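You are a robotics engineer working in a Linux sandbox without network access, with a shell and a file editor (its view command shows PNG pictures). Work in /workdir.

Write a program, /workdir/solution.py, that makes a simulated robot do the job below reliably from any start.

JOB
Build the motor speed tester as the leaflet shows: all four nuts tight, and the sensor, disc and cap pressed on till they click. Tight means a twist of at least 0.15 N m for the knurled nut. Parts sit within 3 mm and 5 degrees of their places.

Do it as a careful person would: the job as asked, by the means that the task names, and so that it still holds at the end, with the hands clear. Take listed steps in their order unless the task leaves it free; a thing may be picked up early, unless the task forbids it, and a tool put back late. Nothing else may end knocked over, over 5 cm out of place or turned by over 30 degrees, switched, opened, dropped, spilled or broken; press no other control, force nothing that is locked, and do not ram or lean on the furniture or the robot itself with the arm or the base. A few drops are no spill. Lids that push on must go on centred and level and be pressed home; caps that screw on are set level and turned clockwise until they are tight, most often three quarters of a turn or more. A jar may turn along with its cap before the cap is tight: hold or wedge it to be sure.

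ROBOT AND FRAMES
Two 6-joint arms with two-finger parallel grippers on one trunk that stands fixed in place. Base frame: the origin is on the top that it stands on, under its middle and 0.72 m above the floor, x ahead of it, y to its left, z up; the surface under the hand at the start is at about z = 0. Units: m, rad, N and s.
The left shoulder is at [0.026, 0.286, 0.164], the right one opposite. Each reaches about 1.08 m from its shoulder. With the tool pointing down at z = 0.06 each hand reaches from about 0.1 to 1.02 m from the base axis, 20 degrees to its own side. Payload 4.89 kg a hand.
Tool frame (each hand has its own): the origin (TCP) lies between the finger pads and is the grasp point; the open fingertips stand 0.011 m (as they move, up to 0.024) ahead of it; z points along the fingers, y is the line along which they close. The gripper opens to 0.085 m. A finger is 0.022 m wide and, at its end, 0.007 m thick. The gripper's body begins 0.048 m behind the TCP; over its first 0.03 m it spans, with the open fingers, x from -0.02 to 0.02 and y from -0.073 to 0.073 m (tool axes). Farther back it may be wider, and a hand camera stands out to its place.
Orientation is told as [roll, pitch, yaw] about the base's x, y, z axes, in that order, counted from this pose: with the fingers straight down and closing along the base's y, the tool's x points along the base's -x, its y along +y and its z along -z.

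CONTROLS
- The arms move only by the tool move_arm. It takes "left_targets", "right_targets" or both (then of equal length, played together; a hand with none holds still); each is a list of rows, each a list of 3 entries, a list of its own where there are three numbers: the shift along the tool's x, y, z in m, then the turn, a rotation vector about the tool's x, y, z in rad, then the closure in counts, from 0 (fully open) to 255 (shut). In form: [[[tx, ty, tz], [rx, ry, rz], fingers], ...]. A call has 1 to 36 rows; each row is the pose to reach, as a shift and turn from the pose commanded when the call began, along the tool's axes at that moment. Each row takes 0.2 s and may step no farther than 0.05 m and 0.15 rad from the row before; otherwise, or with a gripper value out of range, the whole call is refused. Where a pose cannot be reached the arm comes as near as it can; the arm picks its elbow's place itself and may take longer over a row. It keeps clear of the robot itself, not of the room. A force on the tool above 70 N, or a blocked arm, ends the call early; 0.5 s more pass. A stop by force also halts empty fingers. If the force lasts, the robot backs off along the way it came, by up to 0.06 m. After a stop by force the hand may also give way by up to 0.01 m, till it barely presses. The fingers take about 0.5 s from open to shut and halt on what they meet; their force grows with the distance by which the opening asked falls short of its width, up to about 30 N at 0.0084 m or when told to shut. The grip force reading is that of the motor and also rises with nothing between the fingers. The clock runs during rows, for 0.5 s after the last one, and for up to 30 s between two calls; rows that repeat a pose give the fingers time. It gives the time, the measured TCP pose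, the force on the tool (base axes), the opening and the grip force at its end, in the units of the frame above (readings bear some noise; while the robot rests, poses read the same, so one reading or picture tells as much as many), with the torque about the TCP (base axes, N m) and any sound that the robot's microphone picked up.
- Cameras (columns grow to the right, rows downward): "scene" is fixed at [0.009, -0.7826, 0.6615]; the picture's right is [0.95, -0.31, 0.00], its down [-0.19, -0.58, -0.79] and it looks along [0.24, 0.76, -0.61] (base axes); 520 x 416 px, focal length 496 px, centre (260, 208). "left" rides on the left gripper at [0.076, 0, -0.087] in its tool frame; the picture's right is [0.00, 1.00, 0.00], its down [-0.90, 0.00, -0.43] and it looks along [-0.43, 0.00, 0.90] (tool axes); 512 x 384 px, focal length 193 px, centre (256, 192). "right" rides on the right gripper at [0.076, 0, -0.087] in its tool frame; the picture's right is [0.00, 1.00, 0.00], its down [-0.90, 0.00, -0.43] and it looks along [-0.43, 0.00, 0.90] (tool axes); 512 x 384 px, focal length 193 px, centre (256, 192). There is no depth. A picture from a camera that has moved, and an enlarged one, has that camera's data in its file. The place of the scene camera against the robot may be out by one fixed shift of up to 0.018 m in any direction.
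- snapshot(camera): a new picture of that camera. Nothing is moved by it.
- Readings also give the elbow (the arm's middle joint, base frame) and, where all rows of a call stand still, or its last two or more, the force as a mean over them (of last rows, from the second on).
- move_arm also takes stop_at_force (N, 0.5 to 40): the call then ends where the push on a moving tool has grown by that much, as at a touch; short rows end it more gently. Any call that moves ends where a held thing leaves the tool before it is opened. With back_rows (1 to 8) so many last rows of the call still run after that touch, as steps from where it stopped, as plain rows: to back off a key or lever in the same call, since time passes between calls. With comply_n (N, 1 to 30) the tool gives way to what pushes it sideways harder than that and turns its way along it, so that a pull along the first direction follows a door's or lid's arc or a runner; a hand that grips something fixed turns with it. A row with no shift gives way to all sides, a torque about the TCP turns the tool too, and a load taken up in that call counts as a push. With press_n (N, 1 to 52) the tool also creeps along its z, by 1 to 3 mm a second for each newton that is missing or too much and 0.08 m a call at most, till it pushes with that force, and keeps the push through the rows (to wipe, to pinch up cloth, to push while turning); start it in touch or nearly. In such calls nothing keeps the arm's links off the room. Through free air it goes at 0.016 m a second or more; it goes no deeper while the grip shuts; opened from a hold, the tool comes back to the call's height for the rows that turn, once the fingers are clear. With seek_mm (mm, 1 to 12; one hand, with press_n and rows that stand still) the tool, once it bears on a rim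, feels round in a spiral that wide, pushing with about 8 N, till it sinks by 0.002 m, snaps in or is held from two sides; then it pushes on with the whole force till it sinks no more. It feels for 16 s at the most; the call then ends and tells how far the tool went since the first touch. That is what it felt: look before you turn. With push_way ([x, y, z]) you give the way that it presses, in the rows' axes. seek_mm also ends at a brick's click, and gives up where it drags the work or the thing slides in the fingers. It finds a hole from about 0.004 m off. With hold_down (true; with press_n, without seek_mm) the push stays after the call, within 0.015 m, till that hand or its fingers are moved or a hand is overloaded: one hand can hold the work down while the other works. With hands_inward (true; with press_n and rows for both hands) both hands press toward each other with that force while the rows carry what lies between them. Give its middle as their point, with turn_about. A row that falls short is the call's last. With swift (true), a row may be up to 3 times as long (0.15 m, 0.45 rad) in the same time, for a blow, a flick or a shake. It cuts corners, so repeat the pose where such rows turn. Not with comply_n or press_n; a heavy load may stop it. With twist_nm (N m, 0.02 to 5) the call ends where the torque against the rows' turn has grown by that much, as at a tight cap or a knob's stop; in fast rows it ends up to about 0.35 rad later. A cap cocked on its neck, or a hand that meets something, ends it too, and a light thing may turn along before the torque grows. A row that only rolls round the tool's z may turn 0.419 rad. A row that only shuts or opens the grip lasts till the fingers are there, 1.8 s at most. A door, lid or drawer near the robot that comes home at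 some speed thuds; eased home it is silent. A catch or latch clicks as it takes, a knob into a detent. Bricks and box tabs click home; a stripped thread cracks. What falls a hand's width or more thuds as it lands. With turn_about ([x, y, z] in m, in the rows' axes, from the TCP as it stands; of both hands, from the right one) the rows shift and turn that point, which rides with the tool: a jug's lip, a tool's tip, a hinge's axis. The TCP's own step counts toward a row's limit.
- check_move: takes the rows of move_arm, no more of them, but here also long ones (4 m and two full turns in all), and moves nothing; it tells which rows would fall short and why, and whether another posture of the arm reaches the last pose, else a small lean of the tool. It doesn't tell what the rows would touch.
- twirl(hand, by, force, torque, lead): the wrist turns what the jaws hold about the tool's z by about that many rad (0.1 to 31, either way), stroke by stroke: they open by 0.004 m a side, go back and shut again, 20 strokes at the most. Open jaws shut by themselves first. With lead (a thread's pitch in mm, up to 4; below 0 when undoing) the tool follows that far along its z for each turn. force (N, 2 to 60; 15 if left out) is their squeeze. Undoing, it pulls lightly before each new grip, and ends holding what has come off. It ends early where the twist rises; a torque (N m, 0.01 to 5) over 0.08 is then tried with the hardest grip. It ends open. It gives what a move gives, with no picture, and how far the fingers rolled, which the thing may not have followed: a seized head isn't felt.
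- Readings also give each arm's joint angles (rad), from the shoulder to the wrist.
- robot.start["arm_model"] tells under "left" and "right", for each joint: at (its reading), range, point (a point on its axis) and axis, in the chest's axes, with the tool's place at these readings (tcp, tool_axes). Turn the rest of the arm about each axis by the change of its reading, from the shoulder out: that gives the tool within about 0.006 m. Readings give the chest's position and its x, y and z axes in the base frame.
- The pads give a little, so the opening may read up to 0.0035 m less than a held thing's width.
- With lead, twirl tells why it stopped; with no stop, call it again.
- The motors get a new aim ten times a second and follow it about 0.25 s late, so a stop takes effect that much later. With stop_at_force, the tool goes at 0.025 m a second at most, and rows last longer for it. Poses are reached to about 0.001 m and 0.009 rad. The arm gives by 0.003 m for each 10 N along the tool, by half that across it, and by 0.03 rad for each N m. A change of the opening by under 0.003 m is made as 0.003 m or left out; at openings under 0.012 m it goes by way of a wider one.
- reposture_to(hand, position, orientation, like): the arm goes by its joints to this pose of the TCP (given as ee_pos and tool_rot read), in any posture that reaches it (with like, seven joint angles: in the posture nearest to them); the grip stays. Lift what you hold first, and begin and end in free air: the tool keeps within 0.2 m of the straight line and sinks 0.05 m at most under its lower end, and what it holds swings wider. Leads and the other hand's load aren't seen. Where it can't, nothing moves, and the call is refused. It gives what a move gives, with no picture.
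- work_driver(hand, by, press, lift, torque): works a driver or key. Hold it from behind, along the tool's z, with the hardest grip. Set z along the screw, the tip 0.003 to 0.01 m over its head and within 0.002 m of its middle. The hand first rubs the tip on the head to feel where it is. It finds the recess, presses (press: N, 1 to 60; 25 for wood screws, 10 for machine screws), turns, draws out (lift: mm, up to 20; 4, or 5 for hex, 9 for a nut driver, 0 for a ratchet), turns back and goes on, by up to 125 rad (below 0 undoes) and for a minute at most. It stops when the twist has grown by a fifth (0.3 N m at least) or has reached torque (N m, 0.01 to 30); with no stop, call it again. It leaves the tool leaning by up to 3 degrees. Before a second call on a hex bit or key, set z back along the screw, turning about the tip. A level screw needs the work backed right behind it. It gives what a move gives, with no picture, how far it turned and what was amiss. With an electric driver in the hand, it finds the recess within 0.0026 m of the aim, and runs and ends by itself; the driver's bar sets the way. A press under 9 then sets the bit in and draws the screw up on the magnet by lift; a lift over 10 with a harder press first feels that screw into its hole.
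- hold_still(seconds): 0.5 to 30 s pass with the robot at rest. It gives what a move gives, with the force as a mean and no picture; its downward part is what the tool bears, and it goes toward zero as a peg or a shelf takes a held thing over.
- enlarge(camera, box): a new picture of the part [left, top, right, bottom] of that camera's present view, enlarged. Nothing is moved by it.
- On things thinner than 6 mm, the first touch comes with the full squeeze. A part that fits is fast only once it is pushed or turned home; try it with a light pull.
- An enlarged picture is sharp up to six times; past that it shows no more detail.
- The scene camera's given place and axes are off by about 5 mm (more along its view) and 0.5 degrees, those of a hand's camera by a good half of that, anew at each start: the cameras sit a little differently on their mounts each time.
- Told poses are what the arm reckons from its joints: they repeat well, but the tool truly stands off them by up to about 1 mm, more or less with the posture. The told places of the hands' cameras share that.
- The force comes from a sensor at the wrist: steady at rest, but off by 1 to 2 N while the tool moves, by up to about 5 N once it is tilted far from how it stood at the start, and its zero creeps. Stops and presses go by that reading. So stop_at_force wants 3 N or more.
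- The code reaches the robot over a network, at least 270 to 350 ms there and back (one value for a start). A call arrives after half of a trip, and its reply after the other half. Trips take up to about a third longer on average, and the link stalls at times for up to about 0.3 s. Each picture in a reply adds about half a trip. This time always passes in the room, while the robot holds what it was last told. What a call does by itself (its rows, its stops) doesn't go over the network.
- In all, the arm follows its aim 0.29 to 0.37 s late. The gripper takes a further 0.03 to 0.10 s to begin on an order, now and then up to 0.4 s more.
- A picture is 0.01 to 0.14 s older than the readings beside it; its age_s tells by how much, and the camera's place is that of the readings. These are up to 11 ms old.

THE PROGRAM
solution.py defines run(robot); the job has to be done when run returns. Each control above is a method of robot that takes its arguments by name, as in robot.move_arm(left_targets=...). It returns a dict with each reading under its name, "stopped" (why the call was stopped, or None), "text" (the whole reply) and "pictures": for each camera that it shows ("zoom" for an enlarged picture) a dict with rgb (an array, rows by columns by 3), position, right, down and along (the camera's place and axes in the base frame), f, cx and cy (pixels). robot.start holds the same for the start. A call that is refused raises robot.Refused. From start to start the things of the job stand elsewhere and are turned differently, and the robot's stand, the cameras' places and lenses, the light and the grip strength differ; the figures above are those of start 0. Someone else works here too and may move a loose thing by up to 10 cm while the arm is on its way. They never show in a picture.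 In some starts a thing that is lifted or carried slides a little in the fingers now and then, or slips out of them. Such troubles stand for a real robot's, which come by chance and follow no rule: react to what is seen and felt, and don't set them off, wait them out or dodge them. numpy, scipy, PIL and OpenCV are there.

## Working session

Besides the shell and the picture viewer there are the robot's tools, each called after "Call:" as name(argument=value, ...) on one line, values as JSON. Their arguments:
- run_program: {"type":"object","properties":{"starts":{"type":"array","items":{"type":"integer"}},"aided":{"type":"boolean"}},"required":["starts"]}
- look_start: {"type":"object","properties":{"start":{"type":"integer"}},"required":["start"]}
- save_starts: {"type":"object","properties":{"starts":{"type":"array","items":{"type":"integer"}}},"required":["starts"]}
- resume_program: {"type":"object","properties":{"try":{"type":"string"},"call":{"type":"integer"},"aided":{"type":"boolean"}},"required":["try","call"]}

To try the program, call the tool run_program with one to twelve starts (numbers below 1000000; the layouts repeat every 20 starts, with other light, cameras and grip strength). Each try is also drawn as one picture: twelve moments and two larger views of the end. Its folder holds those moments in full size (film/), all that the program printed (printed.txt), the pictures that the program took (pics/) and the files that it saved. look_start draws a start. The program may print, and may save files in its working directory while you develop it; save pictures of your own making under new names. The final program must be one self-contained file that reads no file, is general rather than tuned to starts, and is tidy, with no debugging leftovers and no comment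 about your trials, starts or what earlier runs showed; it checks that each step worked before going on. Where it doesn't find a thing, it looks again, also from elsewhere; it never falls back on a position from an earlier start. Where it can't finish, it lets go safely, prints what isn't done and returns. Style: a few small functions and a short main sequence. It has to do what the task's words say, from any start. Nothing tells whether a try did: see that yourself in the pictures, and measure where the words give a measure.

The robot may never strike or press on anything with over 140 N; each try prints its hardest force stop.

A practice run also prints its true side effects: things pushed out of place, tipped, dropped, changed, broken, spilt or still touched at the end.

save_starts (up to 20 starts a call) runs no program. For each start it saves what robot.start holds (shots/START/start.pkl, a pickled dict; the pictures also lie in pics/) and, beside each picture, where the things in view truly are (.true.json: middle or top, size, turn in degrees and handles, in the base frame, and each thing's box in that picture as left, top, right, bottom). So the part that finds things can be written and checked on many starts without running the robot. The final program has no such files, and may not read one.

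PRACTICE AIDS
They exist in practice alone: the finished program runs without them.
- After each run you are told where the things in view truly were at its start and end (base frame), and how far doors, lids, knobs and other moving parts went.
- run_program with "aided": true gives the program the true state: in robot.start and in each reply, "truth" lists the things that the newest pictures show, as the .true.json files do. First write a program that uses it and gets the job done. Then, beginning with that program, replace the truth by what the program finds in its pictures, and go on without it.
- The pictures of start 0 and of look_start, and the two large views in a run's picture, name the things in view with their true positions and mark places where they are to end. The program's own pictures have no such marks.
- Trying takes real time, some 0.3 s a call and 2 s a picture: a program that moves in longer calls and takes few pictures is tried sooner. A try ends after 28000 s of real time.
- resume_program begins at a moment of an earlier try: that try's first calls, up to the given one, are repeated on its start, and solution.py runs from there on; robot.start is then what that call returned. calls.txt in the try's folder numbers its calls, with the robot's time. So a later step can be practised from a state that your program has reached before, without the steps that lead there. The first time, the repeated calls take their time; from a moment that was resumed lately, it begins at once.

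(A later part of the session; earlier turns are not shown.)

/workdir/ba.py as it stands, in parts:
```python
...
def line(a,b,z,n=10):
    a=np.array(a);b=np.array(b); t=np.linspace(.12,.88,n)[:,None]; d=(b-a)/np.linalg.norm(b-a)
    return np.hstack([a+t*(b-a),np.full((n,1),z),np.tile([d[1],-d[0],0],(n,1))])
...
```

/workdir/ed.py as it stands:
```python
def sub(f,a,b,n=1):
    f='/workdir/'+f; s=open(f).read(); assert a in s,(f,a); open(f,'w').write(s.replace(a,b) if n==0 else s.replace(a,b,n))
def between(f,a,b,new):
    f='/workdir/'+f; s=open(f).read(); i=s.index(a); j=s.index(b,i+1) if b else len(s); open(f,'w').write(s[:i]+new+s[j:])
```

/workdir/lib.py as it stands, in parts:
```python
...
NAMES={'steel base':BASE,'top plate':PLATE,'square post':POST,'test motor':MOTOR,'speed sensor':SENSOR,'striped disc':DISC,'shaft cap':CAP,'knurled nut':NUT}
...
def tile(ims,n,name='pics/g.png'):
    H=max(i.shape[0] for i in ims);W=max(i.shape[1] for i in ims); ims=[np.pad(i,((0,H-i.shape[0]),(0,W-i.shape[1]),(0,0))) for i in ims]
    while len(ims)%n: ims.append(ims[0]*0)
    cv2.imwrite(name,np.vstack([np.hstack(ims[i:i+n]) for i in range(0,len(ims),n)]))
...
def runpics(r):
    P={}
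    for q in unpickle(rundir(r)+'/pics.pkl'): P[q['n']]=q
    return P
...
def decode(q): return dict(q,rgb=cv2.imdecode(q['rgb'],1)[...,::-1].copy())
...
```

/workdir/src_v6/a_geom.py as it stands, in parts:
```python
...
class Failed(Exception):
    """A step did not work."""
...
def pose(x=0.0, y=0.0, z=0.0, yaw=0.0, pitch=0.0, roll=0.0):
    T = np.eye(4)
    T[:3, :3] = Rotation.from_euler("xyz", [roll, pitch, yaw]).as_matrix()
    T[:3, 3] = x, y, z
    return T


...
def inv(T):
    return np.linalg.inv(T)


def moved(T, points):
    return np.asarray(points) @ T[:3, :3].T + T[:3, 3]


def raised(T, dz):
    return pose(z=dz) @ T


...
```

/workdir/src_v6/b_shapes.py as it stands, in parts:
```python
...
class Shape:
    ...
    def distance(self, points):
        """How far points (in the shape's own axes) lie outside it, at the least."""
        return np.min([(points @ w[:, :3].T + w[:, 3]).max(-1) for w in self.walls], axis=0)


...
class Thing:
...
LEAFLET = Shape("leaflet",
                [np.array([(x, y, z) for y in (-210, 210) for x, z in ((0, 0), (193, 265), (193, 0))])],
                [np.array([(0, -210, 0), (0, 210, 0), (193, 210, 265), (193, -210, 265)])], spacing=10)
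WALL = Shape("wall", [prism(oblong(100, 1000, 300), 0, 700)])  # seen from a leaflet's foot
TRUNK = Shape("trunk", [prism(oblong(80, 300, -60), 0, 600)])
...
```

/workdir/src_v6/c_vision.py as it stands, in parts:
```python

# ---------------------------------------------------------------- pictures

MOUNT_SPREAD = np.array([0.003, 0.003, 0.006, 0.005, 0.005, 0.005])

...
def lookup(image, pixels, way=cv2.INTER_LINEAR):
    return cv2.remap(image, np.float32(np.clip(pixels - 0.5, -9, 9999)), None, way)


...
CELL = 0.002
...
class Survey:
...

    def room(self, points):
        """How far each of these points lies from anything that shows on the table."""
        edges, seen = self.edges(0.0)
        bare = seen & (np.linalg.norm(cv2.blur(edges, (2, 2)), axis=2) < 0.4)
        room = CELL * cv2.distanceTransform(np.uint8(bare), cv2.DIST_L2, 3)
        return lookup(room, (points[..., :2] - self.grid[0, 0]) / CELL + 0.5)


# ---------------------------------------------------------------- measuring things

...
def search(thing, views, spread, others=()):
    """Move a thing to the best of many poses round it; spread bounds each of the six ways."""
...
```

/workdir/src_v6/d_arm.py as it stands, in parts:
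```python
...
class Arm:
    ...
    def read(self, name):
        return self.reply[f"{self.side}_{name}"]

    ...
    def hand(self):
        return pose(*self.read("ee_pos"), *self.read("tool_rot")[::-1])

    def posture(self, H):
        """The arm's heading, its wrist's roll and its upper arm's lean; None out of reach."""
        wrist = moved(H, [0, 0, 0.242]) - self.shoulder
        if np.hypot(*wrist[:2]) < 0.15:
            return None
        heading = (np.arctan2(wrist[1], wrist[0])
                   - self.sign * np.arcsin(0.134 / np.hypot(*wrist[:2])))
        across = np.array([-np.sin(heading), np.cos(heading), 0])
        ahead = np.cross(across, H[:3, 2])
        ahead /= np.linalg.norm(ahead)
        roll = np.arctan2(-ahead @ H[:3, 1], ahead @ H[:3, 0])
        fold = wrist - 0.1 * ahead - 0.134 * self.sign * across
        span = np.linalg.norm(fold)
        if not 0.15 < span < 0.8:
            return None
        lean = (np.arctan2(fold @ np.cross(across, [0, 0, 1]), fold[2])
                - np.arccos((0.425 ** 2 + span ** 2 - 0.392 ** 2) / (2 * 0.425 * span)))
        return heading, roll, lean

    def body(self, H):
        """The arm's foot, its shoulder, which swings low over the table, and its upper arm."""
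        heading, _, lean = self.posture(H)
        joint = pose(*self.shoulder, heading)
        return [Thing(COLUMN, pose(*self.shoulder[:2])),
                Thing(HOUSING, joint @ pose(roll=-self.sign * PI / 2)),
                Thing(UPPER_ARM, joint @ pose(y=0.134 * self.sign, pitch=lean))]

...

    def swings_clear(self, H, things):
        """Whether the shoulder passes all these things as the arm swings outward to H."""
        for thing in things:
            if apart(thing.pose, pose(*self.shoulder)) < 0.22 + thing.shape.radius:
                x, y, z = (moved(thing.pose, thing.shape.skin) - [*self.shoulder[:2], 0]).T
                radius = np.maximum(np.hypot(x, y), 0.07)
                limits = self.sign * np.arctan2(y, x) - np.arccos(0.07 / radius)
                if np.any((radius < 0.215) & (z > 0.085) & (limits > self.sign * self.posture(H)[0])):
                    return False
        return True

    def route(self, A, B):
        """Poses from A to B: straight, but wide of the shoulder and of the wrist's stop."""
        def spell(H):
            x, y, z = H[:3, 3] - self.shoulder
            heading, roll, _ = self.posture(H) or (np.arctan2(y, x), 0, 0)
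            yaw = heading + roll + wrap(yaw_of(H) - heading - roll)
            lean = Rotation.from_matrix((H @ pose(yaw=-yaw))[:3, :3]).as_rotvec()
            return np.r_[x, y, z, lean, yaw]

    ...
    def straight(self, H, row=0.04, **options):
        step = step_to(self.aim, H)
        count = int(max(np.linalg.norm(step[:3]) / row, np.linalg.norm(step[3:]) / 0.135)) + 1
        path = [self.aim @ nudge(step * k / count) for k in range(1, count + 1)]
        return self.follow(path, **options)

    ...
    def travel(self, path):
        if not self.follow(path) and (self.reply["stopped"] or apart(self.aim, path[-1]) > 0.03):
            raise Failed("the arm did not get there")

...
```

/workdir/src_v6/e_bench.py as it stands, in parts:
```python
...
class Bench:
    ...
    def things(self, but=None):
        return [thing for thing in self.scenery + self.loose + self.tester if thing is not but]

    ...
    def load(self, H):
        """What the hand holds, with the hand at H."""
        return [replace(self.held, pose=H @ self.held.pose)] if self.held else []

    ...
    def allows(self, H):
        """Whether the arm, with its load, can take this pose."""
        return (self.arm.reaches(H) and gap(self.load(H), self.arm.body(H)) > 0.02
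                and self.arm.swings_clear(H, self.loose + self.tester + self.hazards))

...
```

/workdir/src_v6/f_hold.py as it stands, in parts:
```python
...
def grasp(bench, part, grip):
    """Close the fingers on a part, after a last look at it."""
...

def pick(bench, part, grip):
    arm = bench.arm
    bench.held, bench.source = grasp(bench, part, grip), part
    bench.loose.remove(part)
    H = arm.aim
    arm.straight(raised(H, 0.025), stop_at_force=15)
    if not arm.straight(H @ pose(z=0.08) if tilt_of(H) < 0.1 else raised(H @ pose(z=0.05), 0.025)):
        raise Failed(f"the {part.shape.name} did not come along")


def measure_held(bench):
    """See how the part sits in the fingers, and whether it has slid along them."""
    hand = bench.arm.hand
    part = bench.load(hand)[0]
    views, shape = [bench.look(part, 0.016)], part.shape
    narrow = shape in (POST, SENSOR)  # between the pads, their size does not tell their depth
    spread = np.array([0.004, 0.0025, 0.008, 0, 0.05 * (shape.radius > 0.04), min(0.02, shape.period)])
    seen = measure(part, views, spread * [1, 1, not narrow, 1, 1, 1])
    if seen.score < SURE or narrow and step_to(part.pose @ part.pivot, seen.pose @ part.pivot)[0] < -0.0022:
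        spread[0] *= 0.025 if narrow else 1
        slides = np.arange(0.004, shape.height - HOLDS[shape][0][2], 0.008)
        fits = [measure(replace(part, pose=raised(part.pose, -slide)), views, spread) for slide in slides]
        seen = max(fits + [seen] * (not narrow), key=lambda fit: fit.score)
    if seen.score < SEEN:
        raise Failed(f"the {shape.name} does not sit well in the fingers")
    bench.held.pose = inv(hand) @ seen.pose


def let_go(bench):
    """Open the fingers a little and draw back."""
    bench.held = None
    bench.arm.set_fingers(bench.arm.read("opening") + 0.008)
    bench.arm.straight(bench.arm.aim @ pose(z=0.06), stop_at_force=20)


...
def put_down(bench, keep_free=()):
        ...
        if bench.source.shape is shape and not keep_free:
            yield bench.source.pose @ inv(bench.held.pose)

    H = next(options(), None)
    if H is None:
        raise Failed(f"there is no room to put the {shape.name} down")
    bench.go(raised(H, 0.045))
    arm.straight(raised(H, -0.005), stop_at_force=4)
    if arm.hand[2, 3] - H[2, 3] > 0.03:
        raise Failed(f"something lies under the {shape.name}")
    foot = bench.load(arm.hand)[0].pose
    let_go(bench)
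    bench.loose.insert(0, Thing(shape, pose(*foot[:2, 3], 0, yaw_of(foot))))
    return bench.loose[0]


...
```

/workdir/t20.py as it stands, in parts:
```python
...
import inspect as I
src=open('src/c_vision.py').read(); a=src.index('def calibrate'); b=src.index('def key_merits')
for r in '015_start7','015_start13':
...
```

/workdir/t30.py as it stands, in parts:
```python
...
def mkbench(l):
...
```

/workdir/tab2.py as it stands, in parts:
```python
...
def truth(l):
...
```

View /workdir/pics/g.png

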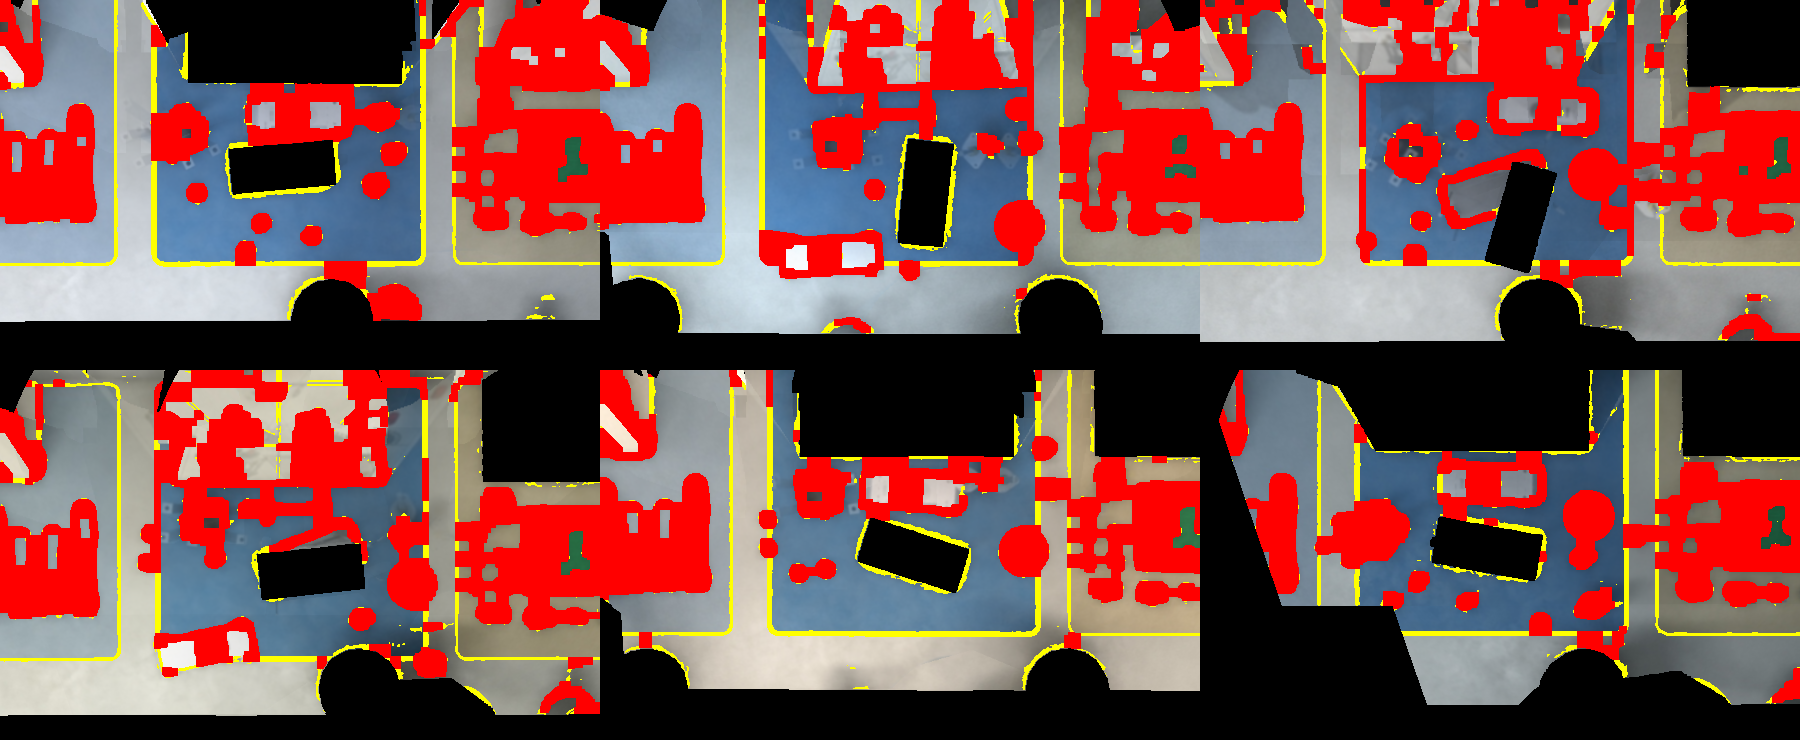

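```bash
cd /workdir && python3 - <<'E'
from ed import *
between('src/c_vision.py','    def room(self, points):','\n\n# ------','''    def room(self, points):
        """How far each of these points lies from anything on the table that is more than a line."""
        edges, seen = self.edges(0.0)
        taken = np.uint8(np.linalg.norm(cv2.blur(edges, (2, 2)), axis=2) > 0.4)
        for operation, size in (cv2.MORPH_CLOSE, 9), (cv2.MORPH_OPEN, 7):
            taken = cv2.morphologyEx(taken, operation, np.ones((size, size)))
        room = CELL * cv2.distanceTransform(np.uint8(seen & (taken == 0)), cv2.DIST_L2, 3)
        return lookup(room, (points[..., :2] - self.grid[0, 0]) / CELL + 0.5)
''')
sub('src/d_arm.py','''        """The arm's heading, its wrist's roll and its upper arm's lean; None out of reach."""''',
'''        """The arm's heading, its wrist's roll, its upper arm's lean and its last joints; None out of reach."""''')
sub('src/d_arm.py','''        return heading, roll, lean

    def body(self, H):''','''        elbow = moved(pose(yaw=heading, pitch=lean), [0, 0, 0.425])
        return heading, roll, lean, self.shoulder + [elbow, fold, wrist - 0.1 * ahead, wrist]

    def body(self, H):''')
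sub('src/d_arm.py','heading, _, lean = self.posture(H)','heading, _, lean, _ = self.posture(H)')
sub('src/d_arm.py','heading, roll, _ = self.posture(H) or (np.arctan2(y, x), 0, 0)','heading, roll, *_ = self.posture(H) or (np.arctan2(y, x), 0)')
sub('src/d_arm.py','''    def swings_clear(self, H, things):''','''    def stays_clear(self, H, things):
        """Whether the forearm and the wrist keep off all these things."""
        joints = self.posture(H)[3]
        points = np.linspace(joints[:-1], joints[1:], 6).reshape(-1, 3)
        return all(thing.shape.distance(moved(inv(thing.pose), points)).min() > 0.068 for thing in things
                   if thing.pose[2, 3] + thing.shape.height > points[:, 2].min() - 0.08)

    def swings_clear(self, H, things):''')
sub('src/e_bench.py','''                and self.arm.swings_clear(H, self.loose + self.tester + self.hazards))''',
'''                and self.arm.stays_clear(H, self.things())
                and self.arm.swings_clear(H, self.loose + self.tester + self.hazards))''')
E
cat > t61.py <<'E'
# which really taken poses does stays_clear reject
from t30 import *
import re,collections
for f in sorted(glob.glob('runs/02[1-7]_start*/log.txt')):
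    n=int(re.search(r'start(\d+)',f)[1]); l=n%20; b=mkbench(l); L=open(f).read().split('\n')
    lf=[t for t in b.scenery if t.shape is LEAFLET]
    if not lf: continue
    sc=[Thing(WALL,pose(np.median([t.pose[0,3] for t in lf]))),Thing(TRUNK,pose())]+b.idle.body(pose(*b.idle.shoulder[:2],.35,-1.4*b.idle.sign)@pose(.485-.065*b.idle.sign))+lf
    c=collections.Counter(); tot=0
    for i,s in enumerate(L):
        p=re.search(r'ee_pos: (\[.*?\]) \| tool_rot: (\[.*?\])',s)
        if p and b.arm.side+'_targets' in L[i-1]:
            H=pose(*eval(p[1]),*eval(p[2])[::-1]); tot+=1
            if b.arm.posture(H):
                for t in sc:
                    if not b.arm.stays_clear(H,[t]):
                        J=b.arm.posture(H)[3]; d=t.shape.distance(moved(inv(t.pose),np.linspace(J[:-1],J[1:],6).reshape(-1,3))).min()
                        c[t.shape.name,re.search('<(.*?)>',L[i-1])[1],round(float(d),3),'leant' in s]+=1
    if c: print(f[5:17],tot,dict(c))
E
python3 t61.py 2>&1 | cut -c1-420
```

```text
021_start61/ 224 {('trunk', 'look_round/go/travel', -0.032, False): 1, ('trunk', 'inspect/go/travel', -0.024, False): 2, ('trunk', 'calibrate_on/go/travel', -0.027, False): 1, ('trunk', 'calibrate_on/go/travel', 0.0, False): 1, ('trunk', 'calibrate_on/go/travel', -0.072, False): 1, ('trunk', 'calibrate_on/go/travel', 0.007, False): 1, ('trunk', 'calibrate_on/go/travel', -0.065, False): 1, ('trunk', 'inspect/go/travel
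021_start72/ 289 {('trunk', 'look_round/go/travel', -0.038, False): 2, ('trunk', 'inspect/go/travel', 0.026, False): 2, ('trunk', 'calibrate_on/go/travel', 0.014, False): 2, ('trunk', 'calibrate_on/go/travel', 0.025, False): 1, ('trunk', 'calibrate_on/go/travel', 0.043, False): 1, ('trunk', 'calibrate_on/go/travel', 0.063, False): 1, ('trunk', 'inspect/go/travel', 0.018, False): 1, ('trunk', 'pick/grasp/straight', 0.
022_start60/ 128 {('trunk', 'look_round/go/travel', 0.026, False): 1, ('trunk', 'calibrate_on/go/travel', 0.062, False): 1, ('trunk', 'calibrate_on/go/travel', 0.06, False): 1, ('trunk', 'look_round/go/travel', 0.028, False): 1, ('trunk', 'look_round/go/travel', 0.022, False): 1, ('trunk', 'look_round/go/travel', 0.027, False): 1}
022_start66/ 133 {('trunk', 'look_round/go/travel', -0.041, False): 1, ('trunk', 'inspect/go/travel', -0.06, False): 1, ('trunk', 'calibrate_on/go/travel', -0.065, False): 1, ('trunk', 'calibrate_on/go/travel', -0.015, False): 1, ('trunk', 'calibrate_on/go/travel', -0.031, False): 1, ('trunk', 'calibrate_on/go/travel', 0.007, False): 1, ('trunk', 'calibrate_on/go/travel', -0.069, False): 1, ('trunk', 'look_round/go/t
022_start69/ 238 {('trunk', 'look_round/go/travel', 0.049, False): 1, ('trunk', 'inspect/go/travel', 0.026, False): 1, ('trunk', 'grasp/go/travel', 0.02, False): 1, ('trunk', 'pick/grasp/straight', 0.029, False): 1, ('trunk', 'pick/grasp/straight', 0.032, False): 1, ('trunk', 'pick/grasp/straight', 0.044, False): 1, ('trunk', 'pick/grasp/set_fingers', 0.044, False): 1, ('trunk', 'move_aside/pick/straight', 0.03, Fals
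022_start70/ 285 {('trunk', 'inspect/go/travel', -0.005, False): 1, ('trunk', 'calibrate_on/go/travel', -0.012, False): 1, ('trunk', 'calibrate_on/go/travel', -0.005, False): 1, ('trunk', 'calibrate_on/go/travel', 0.026, False): 1, ('trunk', 'calibrate_on/go/travel', 0.032, False): 1, ('trunk', 'calibrate_on/go/travel', -0.004, False): 1, ('trunk', 'inspect/go/travel', 0.059, False): 1, ('trunk', 'look_round/go/trave
022_start79/ 293 {('trunk', 'inspect/go/travel', 0.033, False): 2, ('trunk', 'calibrate_on/go/travel', 0.013, False): 1, ('trunk', 'calibrate_on/go/travel', 0.002, False): 1, ('trunk', 'calibrate_on/go/travel', 0.06, False): 1, ('trunk', 'calibrate_on/go/travel', 0.053, False): 1, ('trunk', 'calibrate_on/go/travel', 0.029, False): 1, ('trunk', 'inspect/go/travel', -0.017, False): 1, ('trunk', 'look_round/go/travel', 
022_start81/ 293 {('trunk', 'look_round/go/travel', -0.031, False): 1, ('trunk', 'inspect/go/travel', -0.028, False): 1, ('trunk', 'calibrate_on/go/travel', -0.028, False): 1, ('trunk', 'calibrate_on/go/travel', 0.0, False): 1, ('trunk', 'calibrate_on/go/travel', -0.071, False): 1, ('trunk', 'calibrate_on/go/travel', 0.008, False): 1, ('trunk', 'calibrate_on/go/travel', -0.065, False): 1, ('trunk', 'inspect/go/travel
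022_start92/ 254 {('trunk', 'look_round/go/travel', -0.032, False): 2, ('trunk', 'inspect/go/travel', 0.018, False): 1, ('trunk', 'calibrate_on/go/travel', 0.008, False): 1, ('trunk', 'calibrate_on/go/travel', 0.021, False): 1, ('trunk', 'calibrate_on/go/travel', 0.047, False): 1, ('trunk', 'calibrate_on/go/travel', 0.06, False): 1, ('trunk', 'calibrate_on/go/travel', 0.019, False): 1, ('trunk', 'inspect/go/travel', 
023_start40/ 138 {('trunk', 'look_round/go/travel', 0.038, False): 1, ('trunk', 'calibrate_on/go/travel', 0.063, False): 1, ('trunk', 'calibrate_on/go/travel', 0.061, False): 1, ('trunk', 'grasp/go/travel', 0.064, False): 1, ('trunk', 'pick/grasp/straight', 0.059, False): 1, ('trunk', 'pick/grasp/straight', 0.058, False): 1, ('trunk', 'pick/grasp/straight', 0.055, False): 1, ('trunk', 'pick/grasp/set_fingers', 0.055,
023_start44/ 123 {('trunk', 'look_round/go/travel', 0.039, False): 1, ('trunk', 'calibrate_on/go/travel', 0.063, False): 1, ('trunk', 'calibrate_on/go/travel', 0.052, False): 1, ('trunk', 'put_down/go/travel', 0.048, False): 1, ('trunk', 'put_down/go/travel', 0.067, False): 1, ('trunk', 'put_down/let_go/straight', 0.037, False): 1, ('trunk', 'fit/go/travel', 0.038, False): 1, ('trunk', 'look_round/go/travel', 0.038, 
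023_start46/ 129 {('trunk', 'look_round/go/travel', -0.041, False): 1, ('trunk', 'inspect/go/travel', -0.061, False): 1, ('trunk', 'calibrate_on/go/travel', -0.066, False): 1, ('trunk', 'calibrate_on/go/travel', -0.014, False): 1, ('trunk', 'calibrate_on/go/travel', -0.029, False): 1, ('trunk', 'calibrate_on/go/travel', 0.008, False): 1, ('trunk', 'calibrate_on/go/travel', -0.067, False): 1, ('trunk', 'look_round/go/
023_start50/ 155 {('trunk', 'inspect/go/travel', -0.009, False): 1, ('trunk', 'calibrate_on/go/travel', -0.014, False): 1, ('trunk', 'calibrate_on/go/travel', -0.002, False): 1, ('trunk', 'calibrate_on/go/travel', 0.024, False): 1, ('trunk', 'calibrate_on/go/travel', 0.028, False): 1, ('trunk', 'calibrate_on/go/travel', -0.007, False): 1, ('trunk', 'inspect/go/travel', 0.059, False): 1, ('trunk', 'look_round/go/trave
023_start52/ 118 {('trunk', 'inspect/go/travel', 0.028, False): 1, ('trunk', 'calibrate_on/go/travel', 0.016, False): 1, ('trunk', 'calibrate_on/go/travel', 0.028, False): 1, ('trunk', 'calibrate_on/go/travel', 0.047, False): 1, ('trunk', 'calibrate_on/go/travel', 0.065, False): 1, ('trunk', 'calibrate_on/go/travel', 0.017, False): 1, ('trunk', 'inspect/go/travel', 0.018, False): 1, ('trunk', 'pick/grasp/straight', 0
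023_start53/ 126 {('trunk', 'look_round/go/travel', 0.056, False): 1, ('trunk', 'look_round/go/travel', 0.052, False): 1}
023_start55/ 140 {('trunk', 'look_round/go/travel', 0.016, False): 1, ('trunk', 'inspect/go/travel', -0.031, False): 1, ('trunk', 'grasp/go/travel', 0.044, False): 1, ('trunk', 'grasp/go/travel', 0.049, False): 1, ('trunk', 'pick/grasp/straight', 0.035, False): 5, ('trunk', 'pick/grasp/set_fingers', 0.035, False): 1, ('trunk', 'move_aside/pick/straight', 0.017, False): 1, ('trunk', 'move_aside/pick/straight', 0.027, 
023_start79/ 151 {('trunk', 'inspect/go/travel', 0.031, False): 1, ('trunk', 'calibrate_on/go/travel', 0.014, False): 1, ('trunk', 'calibrate_on/go/travel', 0.001, False): 1, ('trunk', 'calibrate_on/go/travel', 0.06, False): 1, ('trunk', 'calibrate_on/go/travel', 0.052, False): 1, ('trunk', 'calibrate_on/go/travel', 0.028, False): 1, ('trunk', 'inspect/go/travel', -0.019, False): 1, ('trunk', 'look_round/go/travel', 
024_start100 171 {('trunk', 'look_round/go/travel', 0.025, False): 1, ('trunk', 'calibrate_on/go/travel', 0.065, False): 1, ('trunk', 'calibrate_on/go/travel', 0.062, False): 1, ('trunk', 'inspect/go/travel', 0.06, False): 1, ('trunk', 'grasp/go/travel', 0.068, False): 1, ('trunk', 'pick/grasp/straight', 0.061, False): 1, ('trunk', 'pick/grasp/straight', 0.06, False): 1, ('trunk', 'pick/grasp/straight', 0.057, False)
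024_start102 305 {('trunk', 'look_round/go/travel', 0.053, False): 1, ('trunk', 'look_round/go/travel', 0.048, False): 1, ('trunk', 'look_round/go/travel', 0.041, False): 1, ('trunk', 'look_round/go/travel', 0.044, False): 1, ('trunk', 'look_round/go/travel', 0.051, False): 1, ('trunk', 'look_round/go/travel', 0.054, False): 2, ('wall', 'grasp/go/travel', 0.068, True): 1, ('leaflet', 'grasp/go/travel', 0.058, True): 
024_start104 247 {('trunk', 'look_round/go/travel', 0.039, False): 1, ('trunk', 'calibrate_on/go/travel', 0.064, False): 1, ('trunk', 'calibrate_on/go/travel', 0.043, False): 1, ('trunk', 'pick/grasp/straight', 0.065, False): 1, ('trunk', 'pick/grasp/straight', 0.062, False): 1, ('trunk', 'pick/grasp/straight', 0.055, False): 1, ('trunk', 'pick/grasp/set_fingers', 0.057, False): 1, ('trunk', 'move_aside/pick/straight
024_start107 278 {('trunk', 'look_round/go/travel', 0.057, False): 3, ('trunk', 'look_round/go/travel', 0.052, False): 1, ('trunk', 'put_down/let_go/straight', 0.05, False): 1, ('trunk', 'fit/go/travel', 0.043, False): 1, ('trunk', 'fit', 0.043, False): 1, ('trunk', 'back_off/let_go/set_fingers', 0.043, False): 1, ('trunk', 'back_off/let_go/straight', 0.007, False): 1, ('trunk', 'look_round/go/travel', 0.041, False):
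024_start108 216 {('trunk', 'look_round/go/travel', 0.038, False): 2, ('trunk', 'grasp/go/travel', 0.066, False): 1, ('trunk', 'look_round/go/travel', 0.032, False): 1, ('trunk', 'put_down/let_go/straight', 0.052, False): 1, ('trunk', 'look_round/go/travel', 0.03, False): 1, ('trunk', 'grasp/go/travel', 0.037, False): 1, ('trunk', 'pick/grasp/straight', 0.058, False): 1, ('trunk', 'pick/grasp/straight', 0.061, False)
024_start111 336 {('trunk', 'look_round/go/travel', 0.038, False): 2, ('trunk', 'calibrate_on/go/travel', 0.06, False): 1, ('trunk', 'look_round/go/travel', 0.031, False): 2, ('trunk', 'look_round/go/travel', 0.057, False): 1, ('upper arm', 'grasp/go/travel', 0.048, False): 1, ('upper arm', 'pick/grasp/straight', 0.055, False): 3, ('upper arm', 'back_off/let_go/set_fingers', 0.055, False): 1, ("arm's foot", 'back_off
024_start113 331 {('trunk', 'look_round/go/travel', 0.034, False): 1, ('trunk', 'look_round/go/travel', 0.035, False): 1, ('upper arm', 'grasp/go/travel', 0.053, False): 1, ('upper arm', 'pick/grasp/straight', 0.059, False): 1, ('upper arm', 'pick/grasp/straight', 0.058, False): 2, ('upper arm', 'back_off/let_go/set_fingers', 0.058, False): 1, ('upper arm', 'back_off/let_go/straight', 0.056, False): 1, ('trunk', 'loo
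024_start118 207 {('trunk', 'look_round/go/travel', 0.052, False): 1, ('trunk', 'look_round/go/travel', 0.049, False): 1, ('trunk', 'look_round/go/travel', 0.04, False): 1, ('trunk', 'look_round/go/travel', 0.045, False): 1}
026_start120 345 {('trunk', 'go/_trav/travel', 0.047, False): 1, ('trunk', 'go/_trav/travel', 0.06, False): 1, ('trunk', 'go/_trav/travel', 0.067, False): 2, ('trunk', 'pick/grasp/straight', 0.06, False): 1, ('trunk', 'pick/grasp/straight', 0.058, False): 1, ('trunk', 'pick/grasp/straight', 0.055, False): 1, ('trunk', 'pick/grasp/set_fingers', 0.055, False): 1, ('trunk', 'move_aside/pick/straight', 0.054, False): 1, 
026_start122 183 {('trunk', 'go/_trav/travel', 0.022, False): 1, ('trunk', 'go/_trav/travel', 0.027, False): 1, ('trunk', 'go/_trav/travel', 0.042, False): 2, ('trunk', 'go/_trav/travel', 0.019, False): 1, ('trunk', 'go/_trav/travel', 0.026, False): 1}
026_start124 193 {('trunk', 'go/_trav/travel', 0.043, False): 1, ('trunk', 'go/_trav/travel', 0.066, False): 1, ('trunk', 'go/_trav/travel', 0.054, False): 2, ('trunk', 'pick/grasp/straight', 0.065, False): 1, ('trunk', 'pick/grasp/straight', 0.064, False): 1, ('trunk', 'pick/grasp/straight', 0.056, False): 1, ('trunk', 'pick/grasp/set_fingers', 0.056, False): 1, ('trunk', 'move_aside/pick/straight', 0.056, False): 1
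026_start127 201 {('trunk', 'go/_trav/travel', 0.039, False): 2, ('trunk', 'go/_trav/travel', 0.031, False): 2}
026_start128 330 {('trunk', 'go/_trav/travel', 0.043, False): 1, ('trunk', 'go/_trav/travel', 0.041, False): 2, ('trunk', 'go/_trav/travel', 0.036, False): 1, ('trunk', 'go/_trav/travel', 0.035, False): 1, ('trunk', 'go/_trav/travel', 0.061, False): 1, ('trunk', 'go/_trav/travel', 0.046, False): 1, ('trunk', 'go/_trav/travel', 0.024, False): 1}
026_start131 211 {('trunk', 'go/_trav/travel', 0.029, False): 2, ('trunk', 'go/_trav/travel', 0.065, False): 1, ('trunk', 'go/_trav/travel', 0.032, False): 1, ('trunk', 'go/_trav/travel', 0.025, False): 1, ('trunk', 'go/_trav/travel', 0.066, False): 1, ('trunk', 'go/_trav/travel', 0.046, False): 1, ('trunk', 'go/_trav/travel', 0.038, False): 1, ('trunk', 'go/_trav/travel', 0.019, False): 1, ('trunk', 'go/_trav/travel
026_start135 366 {('trunk', 'go/_trav/travel', 0.049, False): 1, ('trunk', 'go/_trav/travel', -0.028, False): 1, ('trunk', 'go/_trav/travel', 0.042, False): 1, ('trunk', 'go/_trav/travel', 0.047, False): 1, ('trunk', 'pick/grasp/straight', 0.033, False): 1, ('trunk', 'pick/grasp/straight', 0.034, False): 2, ('trunk', 'pick/grasp/set_fingers', 0.034, False): 1, ('trunk', 'move_aside/pick/straight', 0.016, False): 1, (
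026_start136 173 {('wall', 'go/_trav/travel', 0.057, False): 1, ('trunk', 'go/_trav/travel', 0.035, False): 1, ('trunk', 'go/_trav/travel', 0.028, False): 1, ('trunk', 'go/_trav/travel', 0.06, False): 1, ('trunk', 'back_off/let_go/set_fingers', 0.06, False): 1, ('trunk', 'back_off/let_go/straight', 0.06, False): 1, ('wall', 'go/_trav/travel', 0.065, False): 1, ('trunk', 'go/_trav/travel', 0.029, False): 1, ('trunk', 
027_start141 502 {('trunk', 'go/_trav/travel', -0.041, False): 1, ('trunk', 'go/_trav/travel', -0.034, False): 1, ('trunk', 'go/_trav/travel', -0.03, False): 1, ('trunk', 'go/_trav/travel', 0.0, False): 1, ('trunk', 'go/_trav/travel', -0.068, False): 1, ('trunk', 'go/_trav/travel', 0.012, False): 2, ('trunk', 'go/_trav/travel', -0.076, False): 1, ('trunk', 'go/_trav/travel', 0.015, False): 1, ('trunk', 'go/_trav/trav
027_start142 145 {('trunk', 'go/_trav/travel', 0.043, False): 1, ('trunk', 'go/_trav/travel', 0.042, False): 1, ('trunk', 'go/_trav/travel', 0.035, False): 1, ('trunk', 'go/_trav/travel', 0.034, False): 1}
027_start146 670 {('trunk', 'go/_trav/travel', -0.041, False): 3, ('trunk', 'go/_trav/travel', -0.068, False): 1, ('trunk', 'go/_trav/travel', -0.07, False): 1, ('trunk', 'go/_trav/travel', -0.013, False): 3, ('trunk', 'go/_trav/travel', -0.031, False): 1, ('trunk', 'go/_trav/travel', 0.006, False): 3, ('trunk', 'go/_trav/travel', -0.066, False): 4, ('trunk', 'go/_trav/travel', -0.008, False): 2, ('trunk', 'go/_trav/
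027_start149 545 {('trunk', 'go/_trav/travel', 0.056, False): 2, ('trunk', 'go/_trav/travel', 0.052, False): 1, ('trunk', 'put_down/let_go/straight', 0.064, False): 1, ('trunk', 'go/_trav/travel', 0.042, False): 1, ('trunk', 'go/_trav/travel', 0.049, False): 1, ('trunk', 'go/_trav/travel', -0.061, False): 1, ('trunk', 'go/_trav/travel', 0.057, False): 1, ('trunk', 'go/_trav/travel', 0.029, False): 1, ('trunk', 'go/_t
027_start150 423 {('trunk', 'go/_trav/travel', -0.004, False): 2, ('trunk', 'go/_trav/travel', -0.015, False): 1, ('trunk', 'go/_trav/travel', -0.008, False): 1, ('trunk', 'go/_trav/travel', 0.02, False): 1, ('trunk', 'go/_trav/travel', 0.03, False): 1, ('trunk', 'go/_trav/travel', -0.005, False): 1, ('trunk', 'go/_trav/travel', 0.06, False): 2, ('trunk', 'go/_trav/travel', -0.013, False): 1, ('trunk', 'go/_trav/trav
027_start152 495 {('trunk', 'go/_trav/travel', -0.031, False): 1, ('trunk', 'go/_trav/travel', 0.023, False): 3, ('trunk', 'go/_trav/travel', 0.012, False): 2, ('trunk', 'go/_trav/travel', 0.022, False): 2, ('trunk', 'go/_trav/travel', 0.052, False): 2, ('trunk', 'go/_trav/travel', 0.061, False): 1, ('trunk', 'go/_trav/travel', 0.021, False): 2, ('trunk', 'go/_trav/travel', 0.015, False): 1, ('trunk', 'pick/grasp/str
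027_start153 740 {('trunk', 'go/_trav/travel', 0.039, False): 2, ('trunk', 'go/_trav/travel', 0.031, False): 3, ('trunk', 'go/_trav/travel', 0.057, False): 2, ('trunk', 'go/_trav/travel', 0.041, False): 2, ('trunk', 'go/_trav/travel', 0.043, False): 1, ('trunk', 'go/_trav/travel', 0.023, False): 1, ('trunk', 'go/_trav/travel', 0.051, False): 4, ('trunk', 'go/_trav/travel', 0.05, False): 1, ('trunk', 'go/_trav/travel'
027_start159 391 {('trunk', 'go/_trav/travel', 0.031, False): 2, ('trunk', 'go/_trav/travel', 0.014, False): 1, ('trunk', 'go/_trav/travel', 0.004, False): 1, ('trunk', 'go/_trav/travel', 0.064, False): 1, ('trunk', 'go/_trav/travel', 0.055, False): 1, ('trunk', 'go/_trav/travel', 0.03, False): 1, ('trunk', 'go/_trav/travel', -0.016, False): 1, ('trunk', 'go/_trav/travel', 0.009, False): 2, ('trunk', 'go/_trav/travel
```

```bash
cd /workdir && python3 - <<'E'
from ed import *
sub('src/d_arm.py','''                   if thing.pose[2, 3] + thing.shape.height > points[:, 2].min() - 0.08)''','''                   if thing.shape is not TRUNK and thing.pose[2, 3] + thing.shape.height > points[:, 2].min() - 0.08)''')
sub('t61.py',"c[t.shape.name,re.search('<(.*?)>',L[i-1])[1],round(float(d),3),'leant' in s]+=1","c[t.shape.name[:5],int(d*200)*5,'L'*('leant' in s)]+=1")
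E
python3 t61.py 2>&1 | cut -c1-260
```

```text
023_start52/ 118 {('wall', 45, ''): 2, ('wall', 40, ''): 2, ('wall', 50, 'L'): 1}
024_start100 171 {('leafl', 60, ''): 2, ('leafl', 65, ''): 1}
024_start102 305 {('wall', 65, 'L'): 3, ('leafl', 55, 'L'): 2, ('wall', 40, 'L'): 2, ('leafl', 50, 'L'): 3, ('wall', 40, ''): 1, ('leafl', 50, ''): 1, ('wall', 50, 'L'): 1, ('leafl', 60, 'L'): 1}
024_start111 336 {('upper', 45, ''): 2, ('upper', 50, ''): 4, ("arm's", 60, ''): 2, ('upper', 55, ''): 1, ('upper', 60, ''): 5}
024_start113 331 {('upper', 50, ''): 1, ('upper', 55, ''): 5, ("arm's", 45, ''): 5, ("arm's", 65, ''): 4, ('upper', 65, ''): 4, ("arm's", 60, ''): 2, ('upper', 60, ''): 1, ("arm's", 30, ''): 1, ("arm's", 50, ''): 1, ('wall', 30, 'L'): 1, ('wall', 30, ''): 2, (
026_start136 173 {('wall', 55, ''): 1, ('wall', 60, ''): 1}
```

```bash
cd /workdir && python3 - <<'E'
from tab2 import *
print([(t['name'],t['centre'],t['size']) for t in truth(7) if t['foot_top_z'][1]>.13])
P=runpics('026_start127'); 
print({(t['name'],tuple(t['centre'])) for q in P.values() for t in q['truth'] or [] if t['foot_top_z'][1]>.13 and t['name'] not in NAMES})
ks=[k for k in P if 165<=k<=172]; print(ks)
tile([decode(P[k])['rgb'][...,::-1] for k in ks]+[cv2.imread(sorted(glob.glob('runs/026_start127/film/*'))[-1])],3)
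E
grep -A1 "^\[1\(69\|70\)\]" runs/026_start127/log.txt | cut -c1-400;  grep -B2 -A1 "leant" runs/023_start52/log.txt | cut -c1-400
```

```text
[('speed tester leaflet', [0.619, -0.096, 0.133], [0.42, 0.193, 0.265]), ('control board leaflet', [0.626, -0.69, 0.133], [0.42, 0.193, 0.265])]
[169] move_arm {'right_targets': '14 rows last [-0.0089, -0.0911, 0.078] [-0.428, 0.863, 0.997] 168'} <go/_trav/travel> cpu=50 rss=266
    time: 380.4 | ee_pos: [0.4098, 0.2228, 0.0964] | tool_rot: [-0.101, 0.916, -0.079] | force: [0.8, 0.2, 0.7] | wrist_torque: [0.02, -0.02, 0.02] | opening: 0.029 | grip_force: 0.1 | right joints allow a turn about the tool's z of: [2.443, -3.491] | the right forearm leant on something, up to 12 N
[170] move_arm {'right_targets': '3 rows last [-0.0002, -0.0001, 0.0753] [-0.0, 0.002, 0.001] 168'} <pick/grasp/straight> cpu=50 rss=266
    time: 381.9 | ee_pos: [0.3499, 0.2192, 0.0493] | tool_rot: [-0.105, 0.918, -0.082] | force: [1.1, 0.3, 0.1] | wrist_torque: [0.01, 0.09, 0.01] | opening: 0.029 | grip_force: 0.1 | right joints allow a turn about the tool's z of: [2.443, -3.491] | the right forearm leant on something, up to 24 N
    time: 146.6 | ee_pos: [0.5636, 0.9201, 0.0338] | tool_rot: [-0.005, 0.654, -0.524] | force: [0.8, 2.6, 0.2] | mean force: [0.83, 2.55, 0.2] | wrist_torque: [-0.28, 0.06, 0.22] | opening: 0.0336 | grip_force: 0.0 | left joints allow a turn about the tool's z of: [1.745, -4.189]
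[65] move_arm {'left_targets': '3 rows last [0.0, 0.0, -0.06] [-0.0, 0.0, 0.0] 154', 'stop_at_force': 20} <put_down/let_go/straight> cpu=27 rss=244
    time: 149.1 | ee_pos: [0.5526, 0.9153, 0.0404] | tool_rot: [-0.016, 0.656, -0.525] | force: [0.7, 2.6, 0.9] | wrist_torque: [-0.3, -0.01, 0.23] | opening: 0.034 | grip_force: 0.0 | left joints allow a turn about the tool's z of: [1.745, -4.189] | the left wrist leant on something, up to 75 N | hardest press of base, trunk or arm so far: 74 N | stops so far: 1 | stopped in row 1 (left hand): th
## GATHERED <disc [555.5, 924.5, 0.0] yaw-179.8 tilt0.0 s0.00> <peg board [430.0, 722.0, 0.0] yaw24.5 tilt0.0 s0.67> <top plate [468.0, 484.0, 12.0] yaw88.9 tilt0.0 s0.83> <nut [226.0, 460.0, 0.0] yaw0.0 tilt0.0 s0.92> <nut [198.0, 592.0, 0.0] yaw0.0 tilt0.0 s0.92> <nut [312.0, 688.0, 0.0] yaw0.0 tilt0.0 s0.92> <nut [250.0, 560.0, 0.0] yaw0.0 tilt0.0 s0.92> <motor [466.0, 310.0, 0.0] yaw0.0 tilt0.Traceback (most recent call last):
  File "<stdin>", line 4, in <module>
KeyError: 'foot_top_z'
```

View /workdir/pics/g.png

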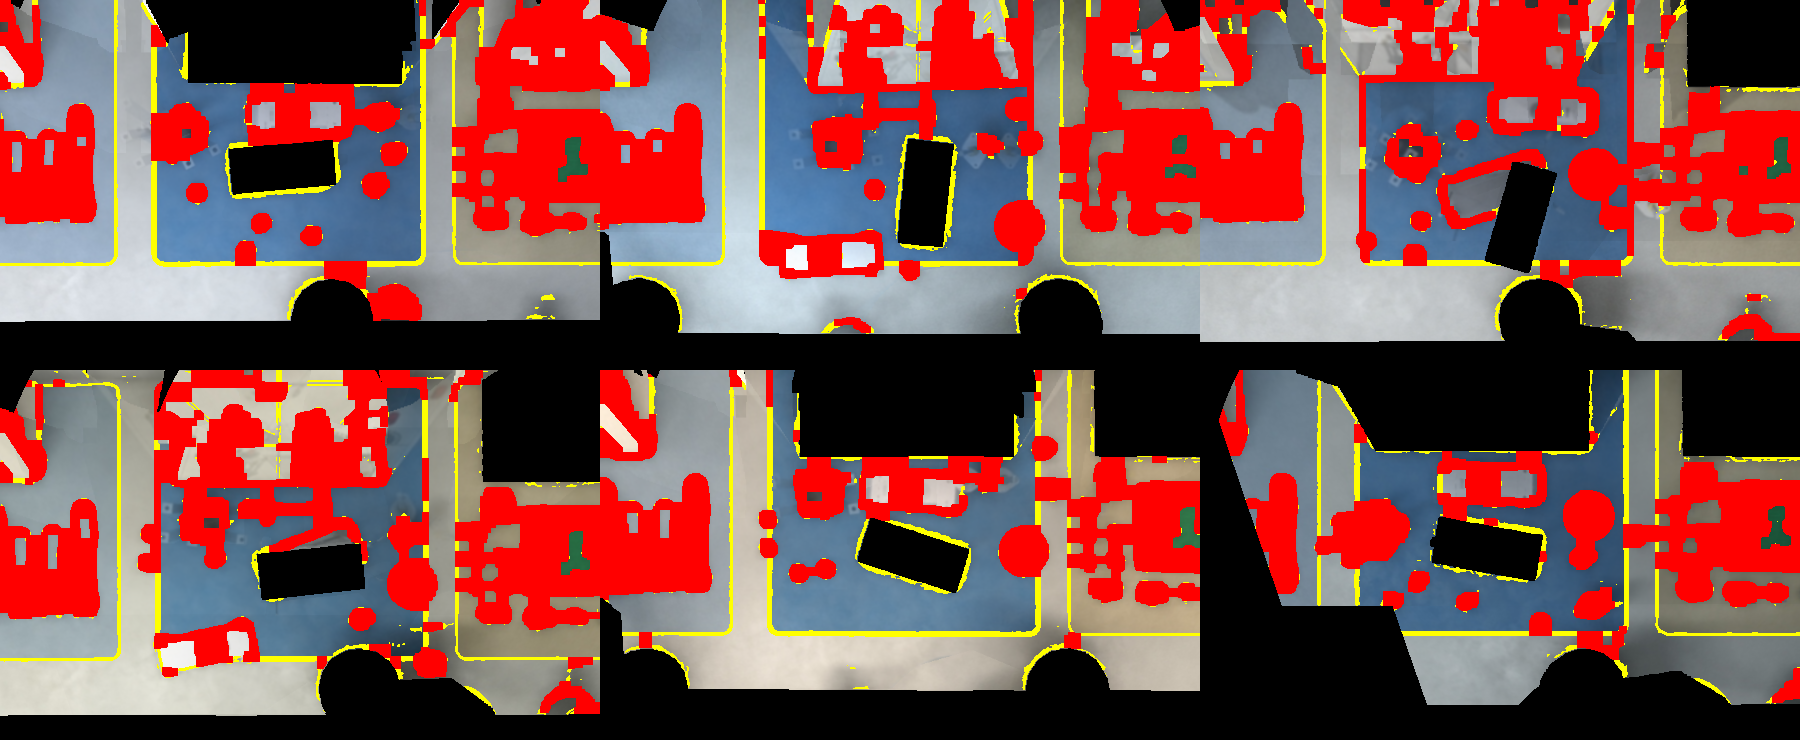

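```bash
cd /workdir && python3 - <<'E'
from ed import *
sub('src/d_arm.py','''        elbow = moved(pose(yaw=heading, pitch=lean), [0, 0, 0.425])
        return heading, roll, lean, self.shoulder + [elbow, fold, wrist - 0.1 * ahead, wrist]''','''        elbow, cap = moved(pose(yaw=heading, pitch=lean), [0, 0, 0.425]), fold - 0.04 * self.sign * across
        return heading, roll, lean, self.shoulder + [elbow, cap, wrist - 0.1 * ahead, wrist]''')
between('src/d_arm.py','''        return all(thing.shape.distance(moved(inv(thing.pose), points))''','''    def swings_clear''','''        tall = [thing for thing in things if thing.pose[2, 3] + thing.shape.height > points[:, 2].min() - 0.08]
        return all(thing.shape.distance(moved(inv(thing.pose), points)).min() > 0.075
                   for thing in tall if thing.shape is not TRUNK)

''')
# pick: stop when the part does not come up
between('src/f_hold.py','def pick(bench','def measure_held','''def pick(bench, part, grip):
    """Take hold of a part, lift it gently off whatever it stands on, and draw back."""
    arm = bench.arm
    bench.held, bench.source = grasp(bench, part, grip), part
    bench.loose.remove(part)
    H = arm.aim
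    if not arm.straight(raised(H, 0.025), stop_at_force=15):
        bench.failed.append(replace(grip, pose=part.pose @ grip.pose))
        arm.straight(H, stop_at_force=10)
        let_go(bench)
        raise Failed(f"the {part.shape.name} does not come up")
    arm.travel(arm.route(arm.aim, raised(H @ pose(z=0.06), 0.025)))


''')
sub('src/f_hold.py','''    if arm.hand[2, 3] - H[2, 3] > 0.03:
        raise''','''    if arm.hand[2, 3] - H[2, 3] > 0.03:
        bench.scenery += bench.load(H)
        raise''')
E
python3 t61.py 2>&1 | cut -c1-200; python3 t59.py | head -30; grep -n "scenery" src/*.py
```

```text
023_start44/ 123 {('wall', 60, ''): 1}
023_start52/ 118 {('wall', 45, ''): 2, ('wall', 40, ''): 2, ('wall', 50, 'L'): 1}
024_start100 171 {('leafl', 60, ''): 2, ('leafl', 65, ''): 1, ('leafl', 70, ''): 1}
024_start102 305 {('wall', 55, ''): 1, ('wall', 65, 'L'): 3, ('leafl', 55, 'L'): 2, ('wall', 40, 'L'): 2, ('leafl', 50, 'L'): 3, ('wall', 40, ''): 1, ('leafl', 50, ''): 1, ('wall', 50, 'L'): 1, ('leaf
024_start104 247 {('wall', 60, ''): 1}
024_start107 278 {('wall', 70, ''): 1}
024_start111 336 {('upper', 45, ''): 2, ("arm's", 70, ''): 5, ('upper', 50, ''): 4, ("arm's", 60, ''): 2, ('upper', 55, ''): 1, ('upper', 60, ''): 5}
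024_start113 331 {('upper', 50, ''): 1, ('upper', 55, ''): 5, ("arm's", 45, ''): 5, ("arm's", 65, ''): 4, ('upper', 65, ''): 5, ("arm's", 60, ''): 2, ("arm's", 70, ''): 1, ('upper', 60, ''): 1, ("arm'
026_start120 345 {('wall', 65, ''): 1}
026_start124 193 {('wall', 60, ''): 1}
026_start127 201 {('wall', 60, 'L'): 2, ('leafl', 70, 'L'): 1, ('leafl', 65, 'L'): 1}
026_start128 330 {('wall', 70, ''): 1}
026_start136 173 {('wall', 30, ''): 1, ('wall', 70, ''): 2, ('wall', 50, ''): 1, ('wall', 35, ''): 2, ("arm's", 70, ''): 2}
027_start149 545 {('wall', 70, ''): 1}
[0.15 0.13] 12 0.03 [inf inf 0.3 0.3 0.3 0.3 0.4 inf inf inf inf inf]
[0.15  0.115] 12 0.03 [inf inf 0.3 0.3 0.3 0.3 0.4 inf inf inf inf inf]
[0.15 0.1 ] 12 0.03 [inf inf 0.3 0.3 0.3 0.3 0.4 inf inf inf inf inf]
[0.15  0.085] 12 0.03 [inf inf 0.3 0.3 0.3 0.3 0.4 inf inf inf inf inf]
[0.165 0.13 ] 12 0.03 [inf inf 0.3 0.3 0.3 0.3 0.4 inf inf inf inf inf]
[0.165 0.115] 12 0.03 [inf inf 0.3 0.3 0.3 0.3 0.4 inf inf inf inf inf]
[0.165 0.085] 12 0.03 [inf inf 0.3 0.3 0.3 0.3 0.4 inf inf inf inf inf]
[0.165 0.1  ] 12 0.03 [inf inf 0.3 0.3 0.3 0.3 0.4 inf inf inf inf inf]
[0.18 0.7 ] 12 0.03 [inf inf inf inf inf 0.6 0.4 0.3 0.3 0.3 0.3 0.4]
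[0.195 0.7  ] 12 0.03 [inf inf inf inf inf 0.9 0.4 0.3 0.3 0.3 0.4 0.4]
[0.21 0.7 ] 12 0.03 [inf inf inf inf inf 1.8 0.5 0.3 0.3 0.3 0.4 0.4]
[0.15  0.715] 12 0.03 [inf inf inf inf inf 0.4 0.4 0.3 0.3 0.3 0.3 0.4]
[0.165 0.715] 12 0.03 [inf inf inf inf inf 0.5 0.4 0.3 0.3 0.3 0.3 0.4]
[0.18  0.715] 12 0.03 [inf inf inf inf inf 0.7 0.4 0.3 0.3 0.3 0.3 0.4]
[0.195 0.715] 12 0.03 [inf inf inf inf inf 1.1 0.4 0.3 0.3 0.3 0.4 0.4]
[0.21  0.715] 12 0.03 [inf inf inf inf inf 7.2 0.5 0.3 0.3 0.3 0.4 0.4]
[0.15 0.73] 12 0.03 [inf inf inf inf inf 0.5 0.4 0.3 0.3 0.3 0.3 0.4]
[0.165 0.73 ] 12 0.03 [inf inf inf inf inf 0.6 0.4 0.3 0.3 0.3 0.3 0.4]
[0.18 0.73] 12 0.03 [inf inf inf inf inf 0.7 0.4 0.3 0.3 0.3 0.4 0.4]
[0.195 0.73 ] 12 0.03 [inf inf inf inf inf 1.1 0.4 0.3 0.3 0.3 0.4 0.4]
[0.21 0.73] 12 0.03 [inf inf inf inf inf 7.3 0.6 0.3 0.3 0.3 0.4 0.4]
[0.15  0.745] 12 0.03 [inf inf inf inf inf 0.5 0.4 0.3 0.3 0.3 0.3 0.4]
[0.165 0.745] 12 0.03 [inf inf inf inf inf 0.5 0.4 0.3 0.3 0.3 0.3 0.4]
[0.18  0.745] 12 0.03 [inf inf inf inf inf 0.7 0.4 0.3 0.3 0.3 0.4 0.4]
178
src/e_bench.py:23:        self.scenery, self.loose, self.tester, self.held = [], [], [], None
src/e_bench.py:28:        return [thing for thing in self.scenery + self.loose + self.tester if thing is not but]
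src/e_bench.py:143:        if not self.scenery:
src/e_bench.py:146:            self.scenery = [wall, Thing(TRUNK, pose())] + self.idle.body(self.idle.hand) + leaflets
src/e_bench.py:148:            view.mask(self.scenery[2:])
src/f_hold.py:192:        bench.scenery += bench.load(H)
```

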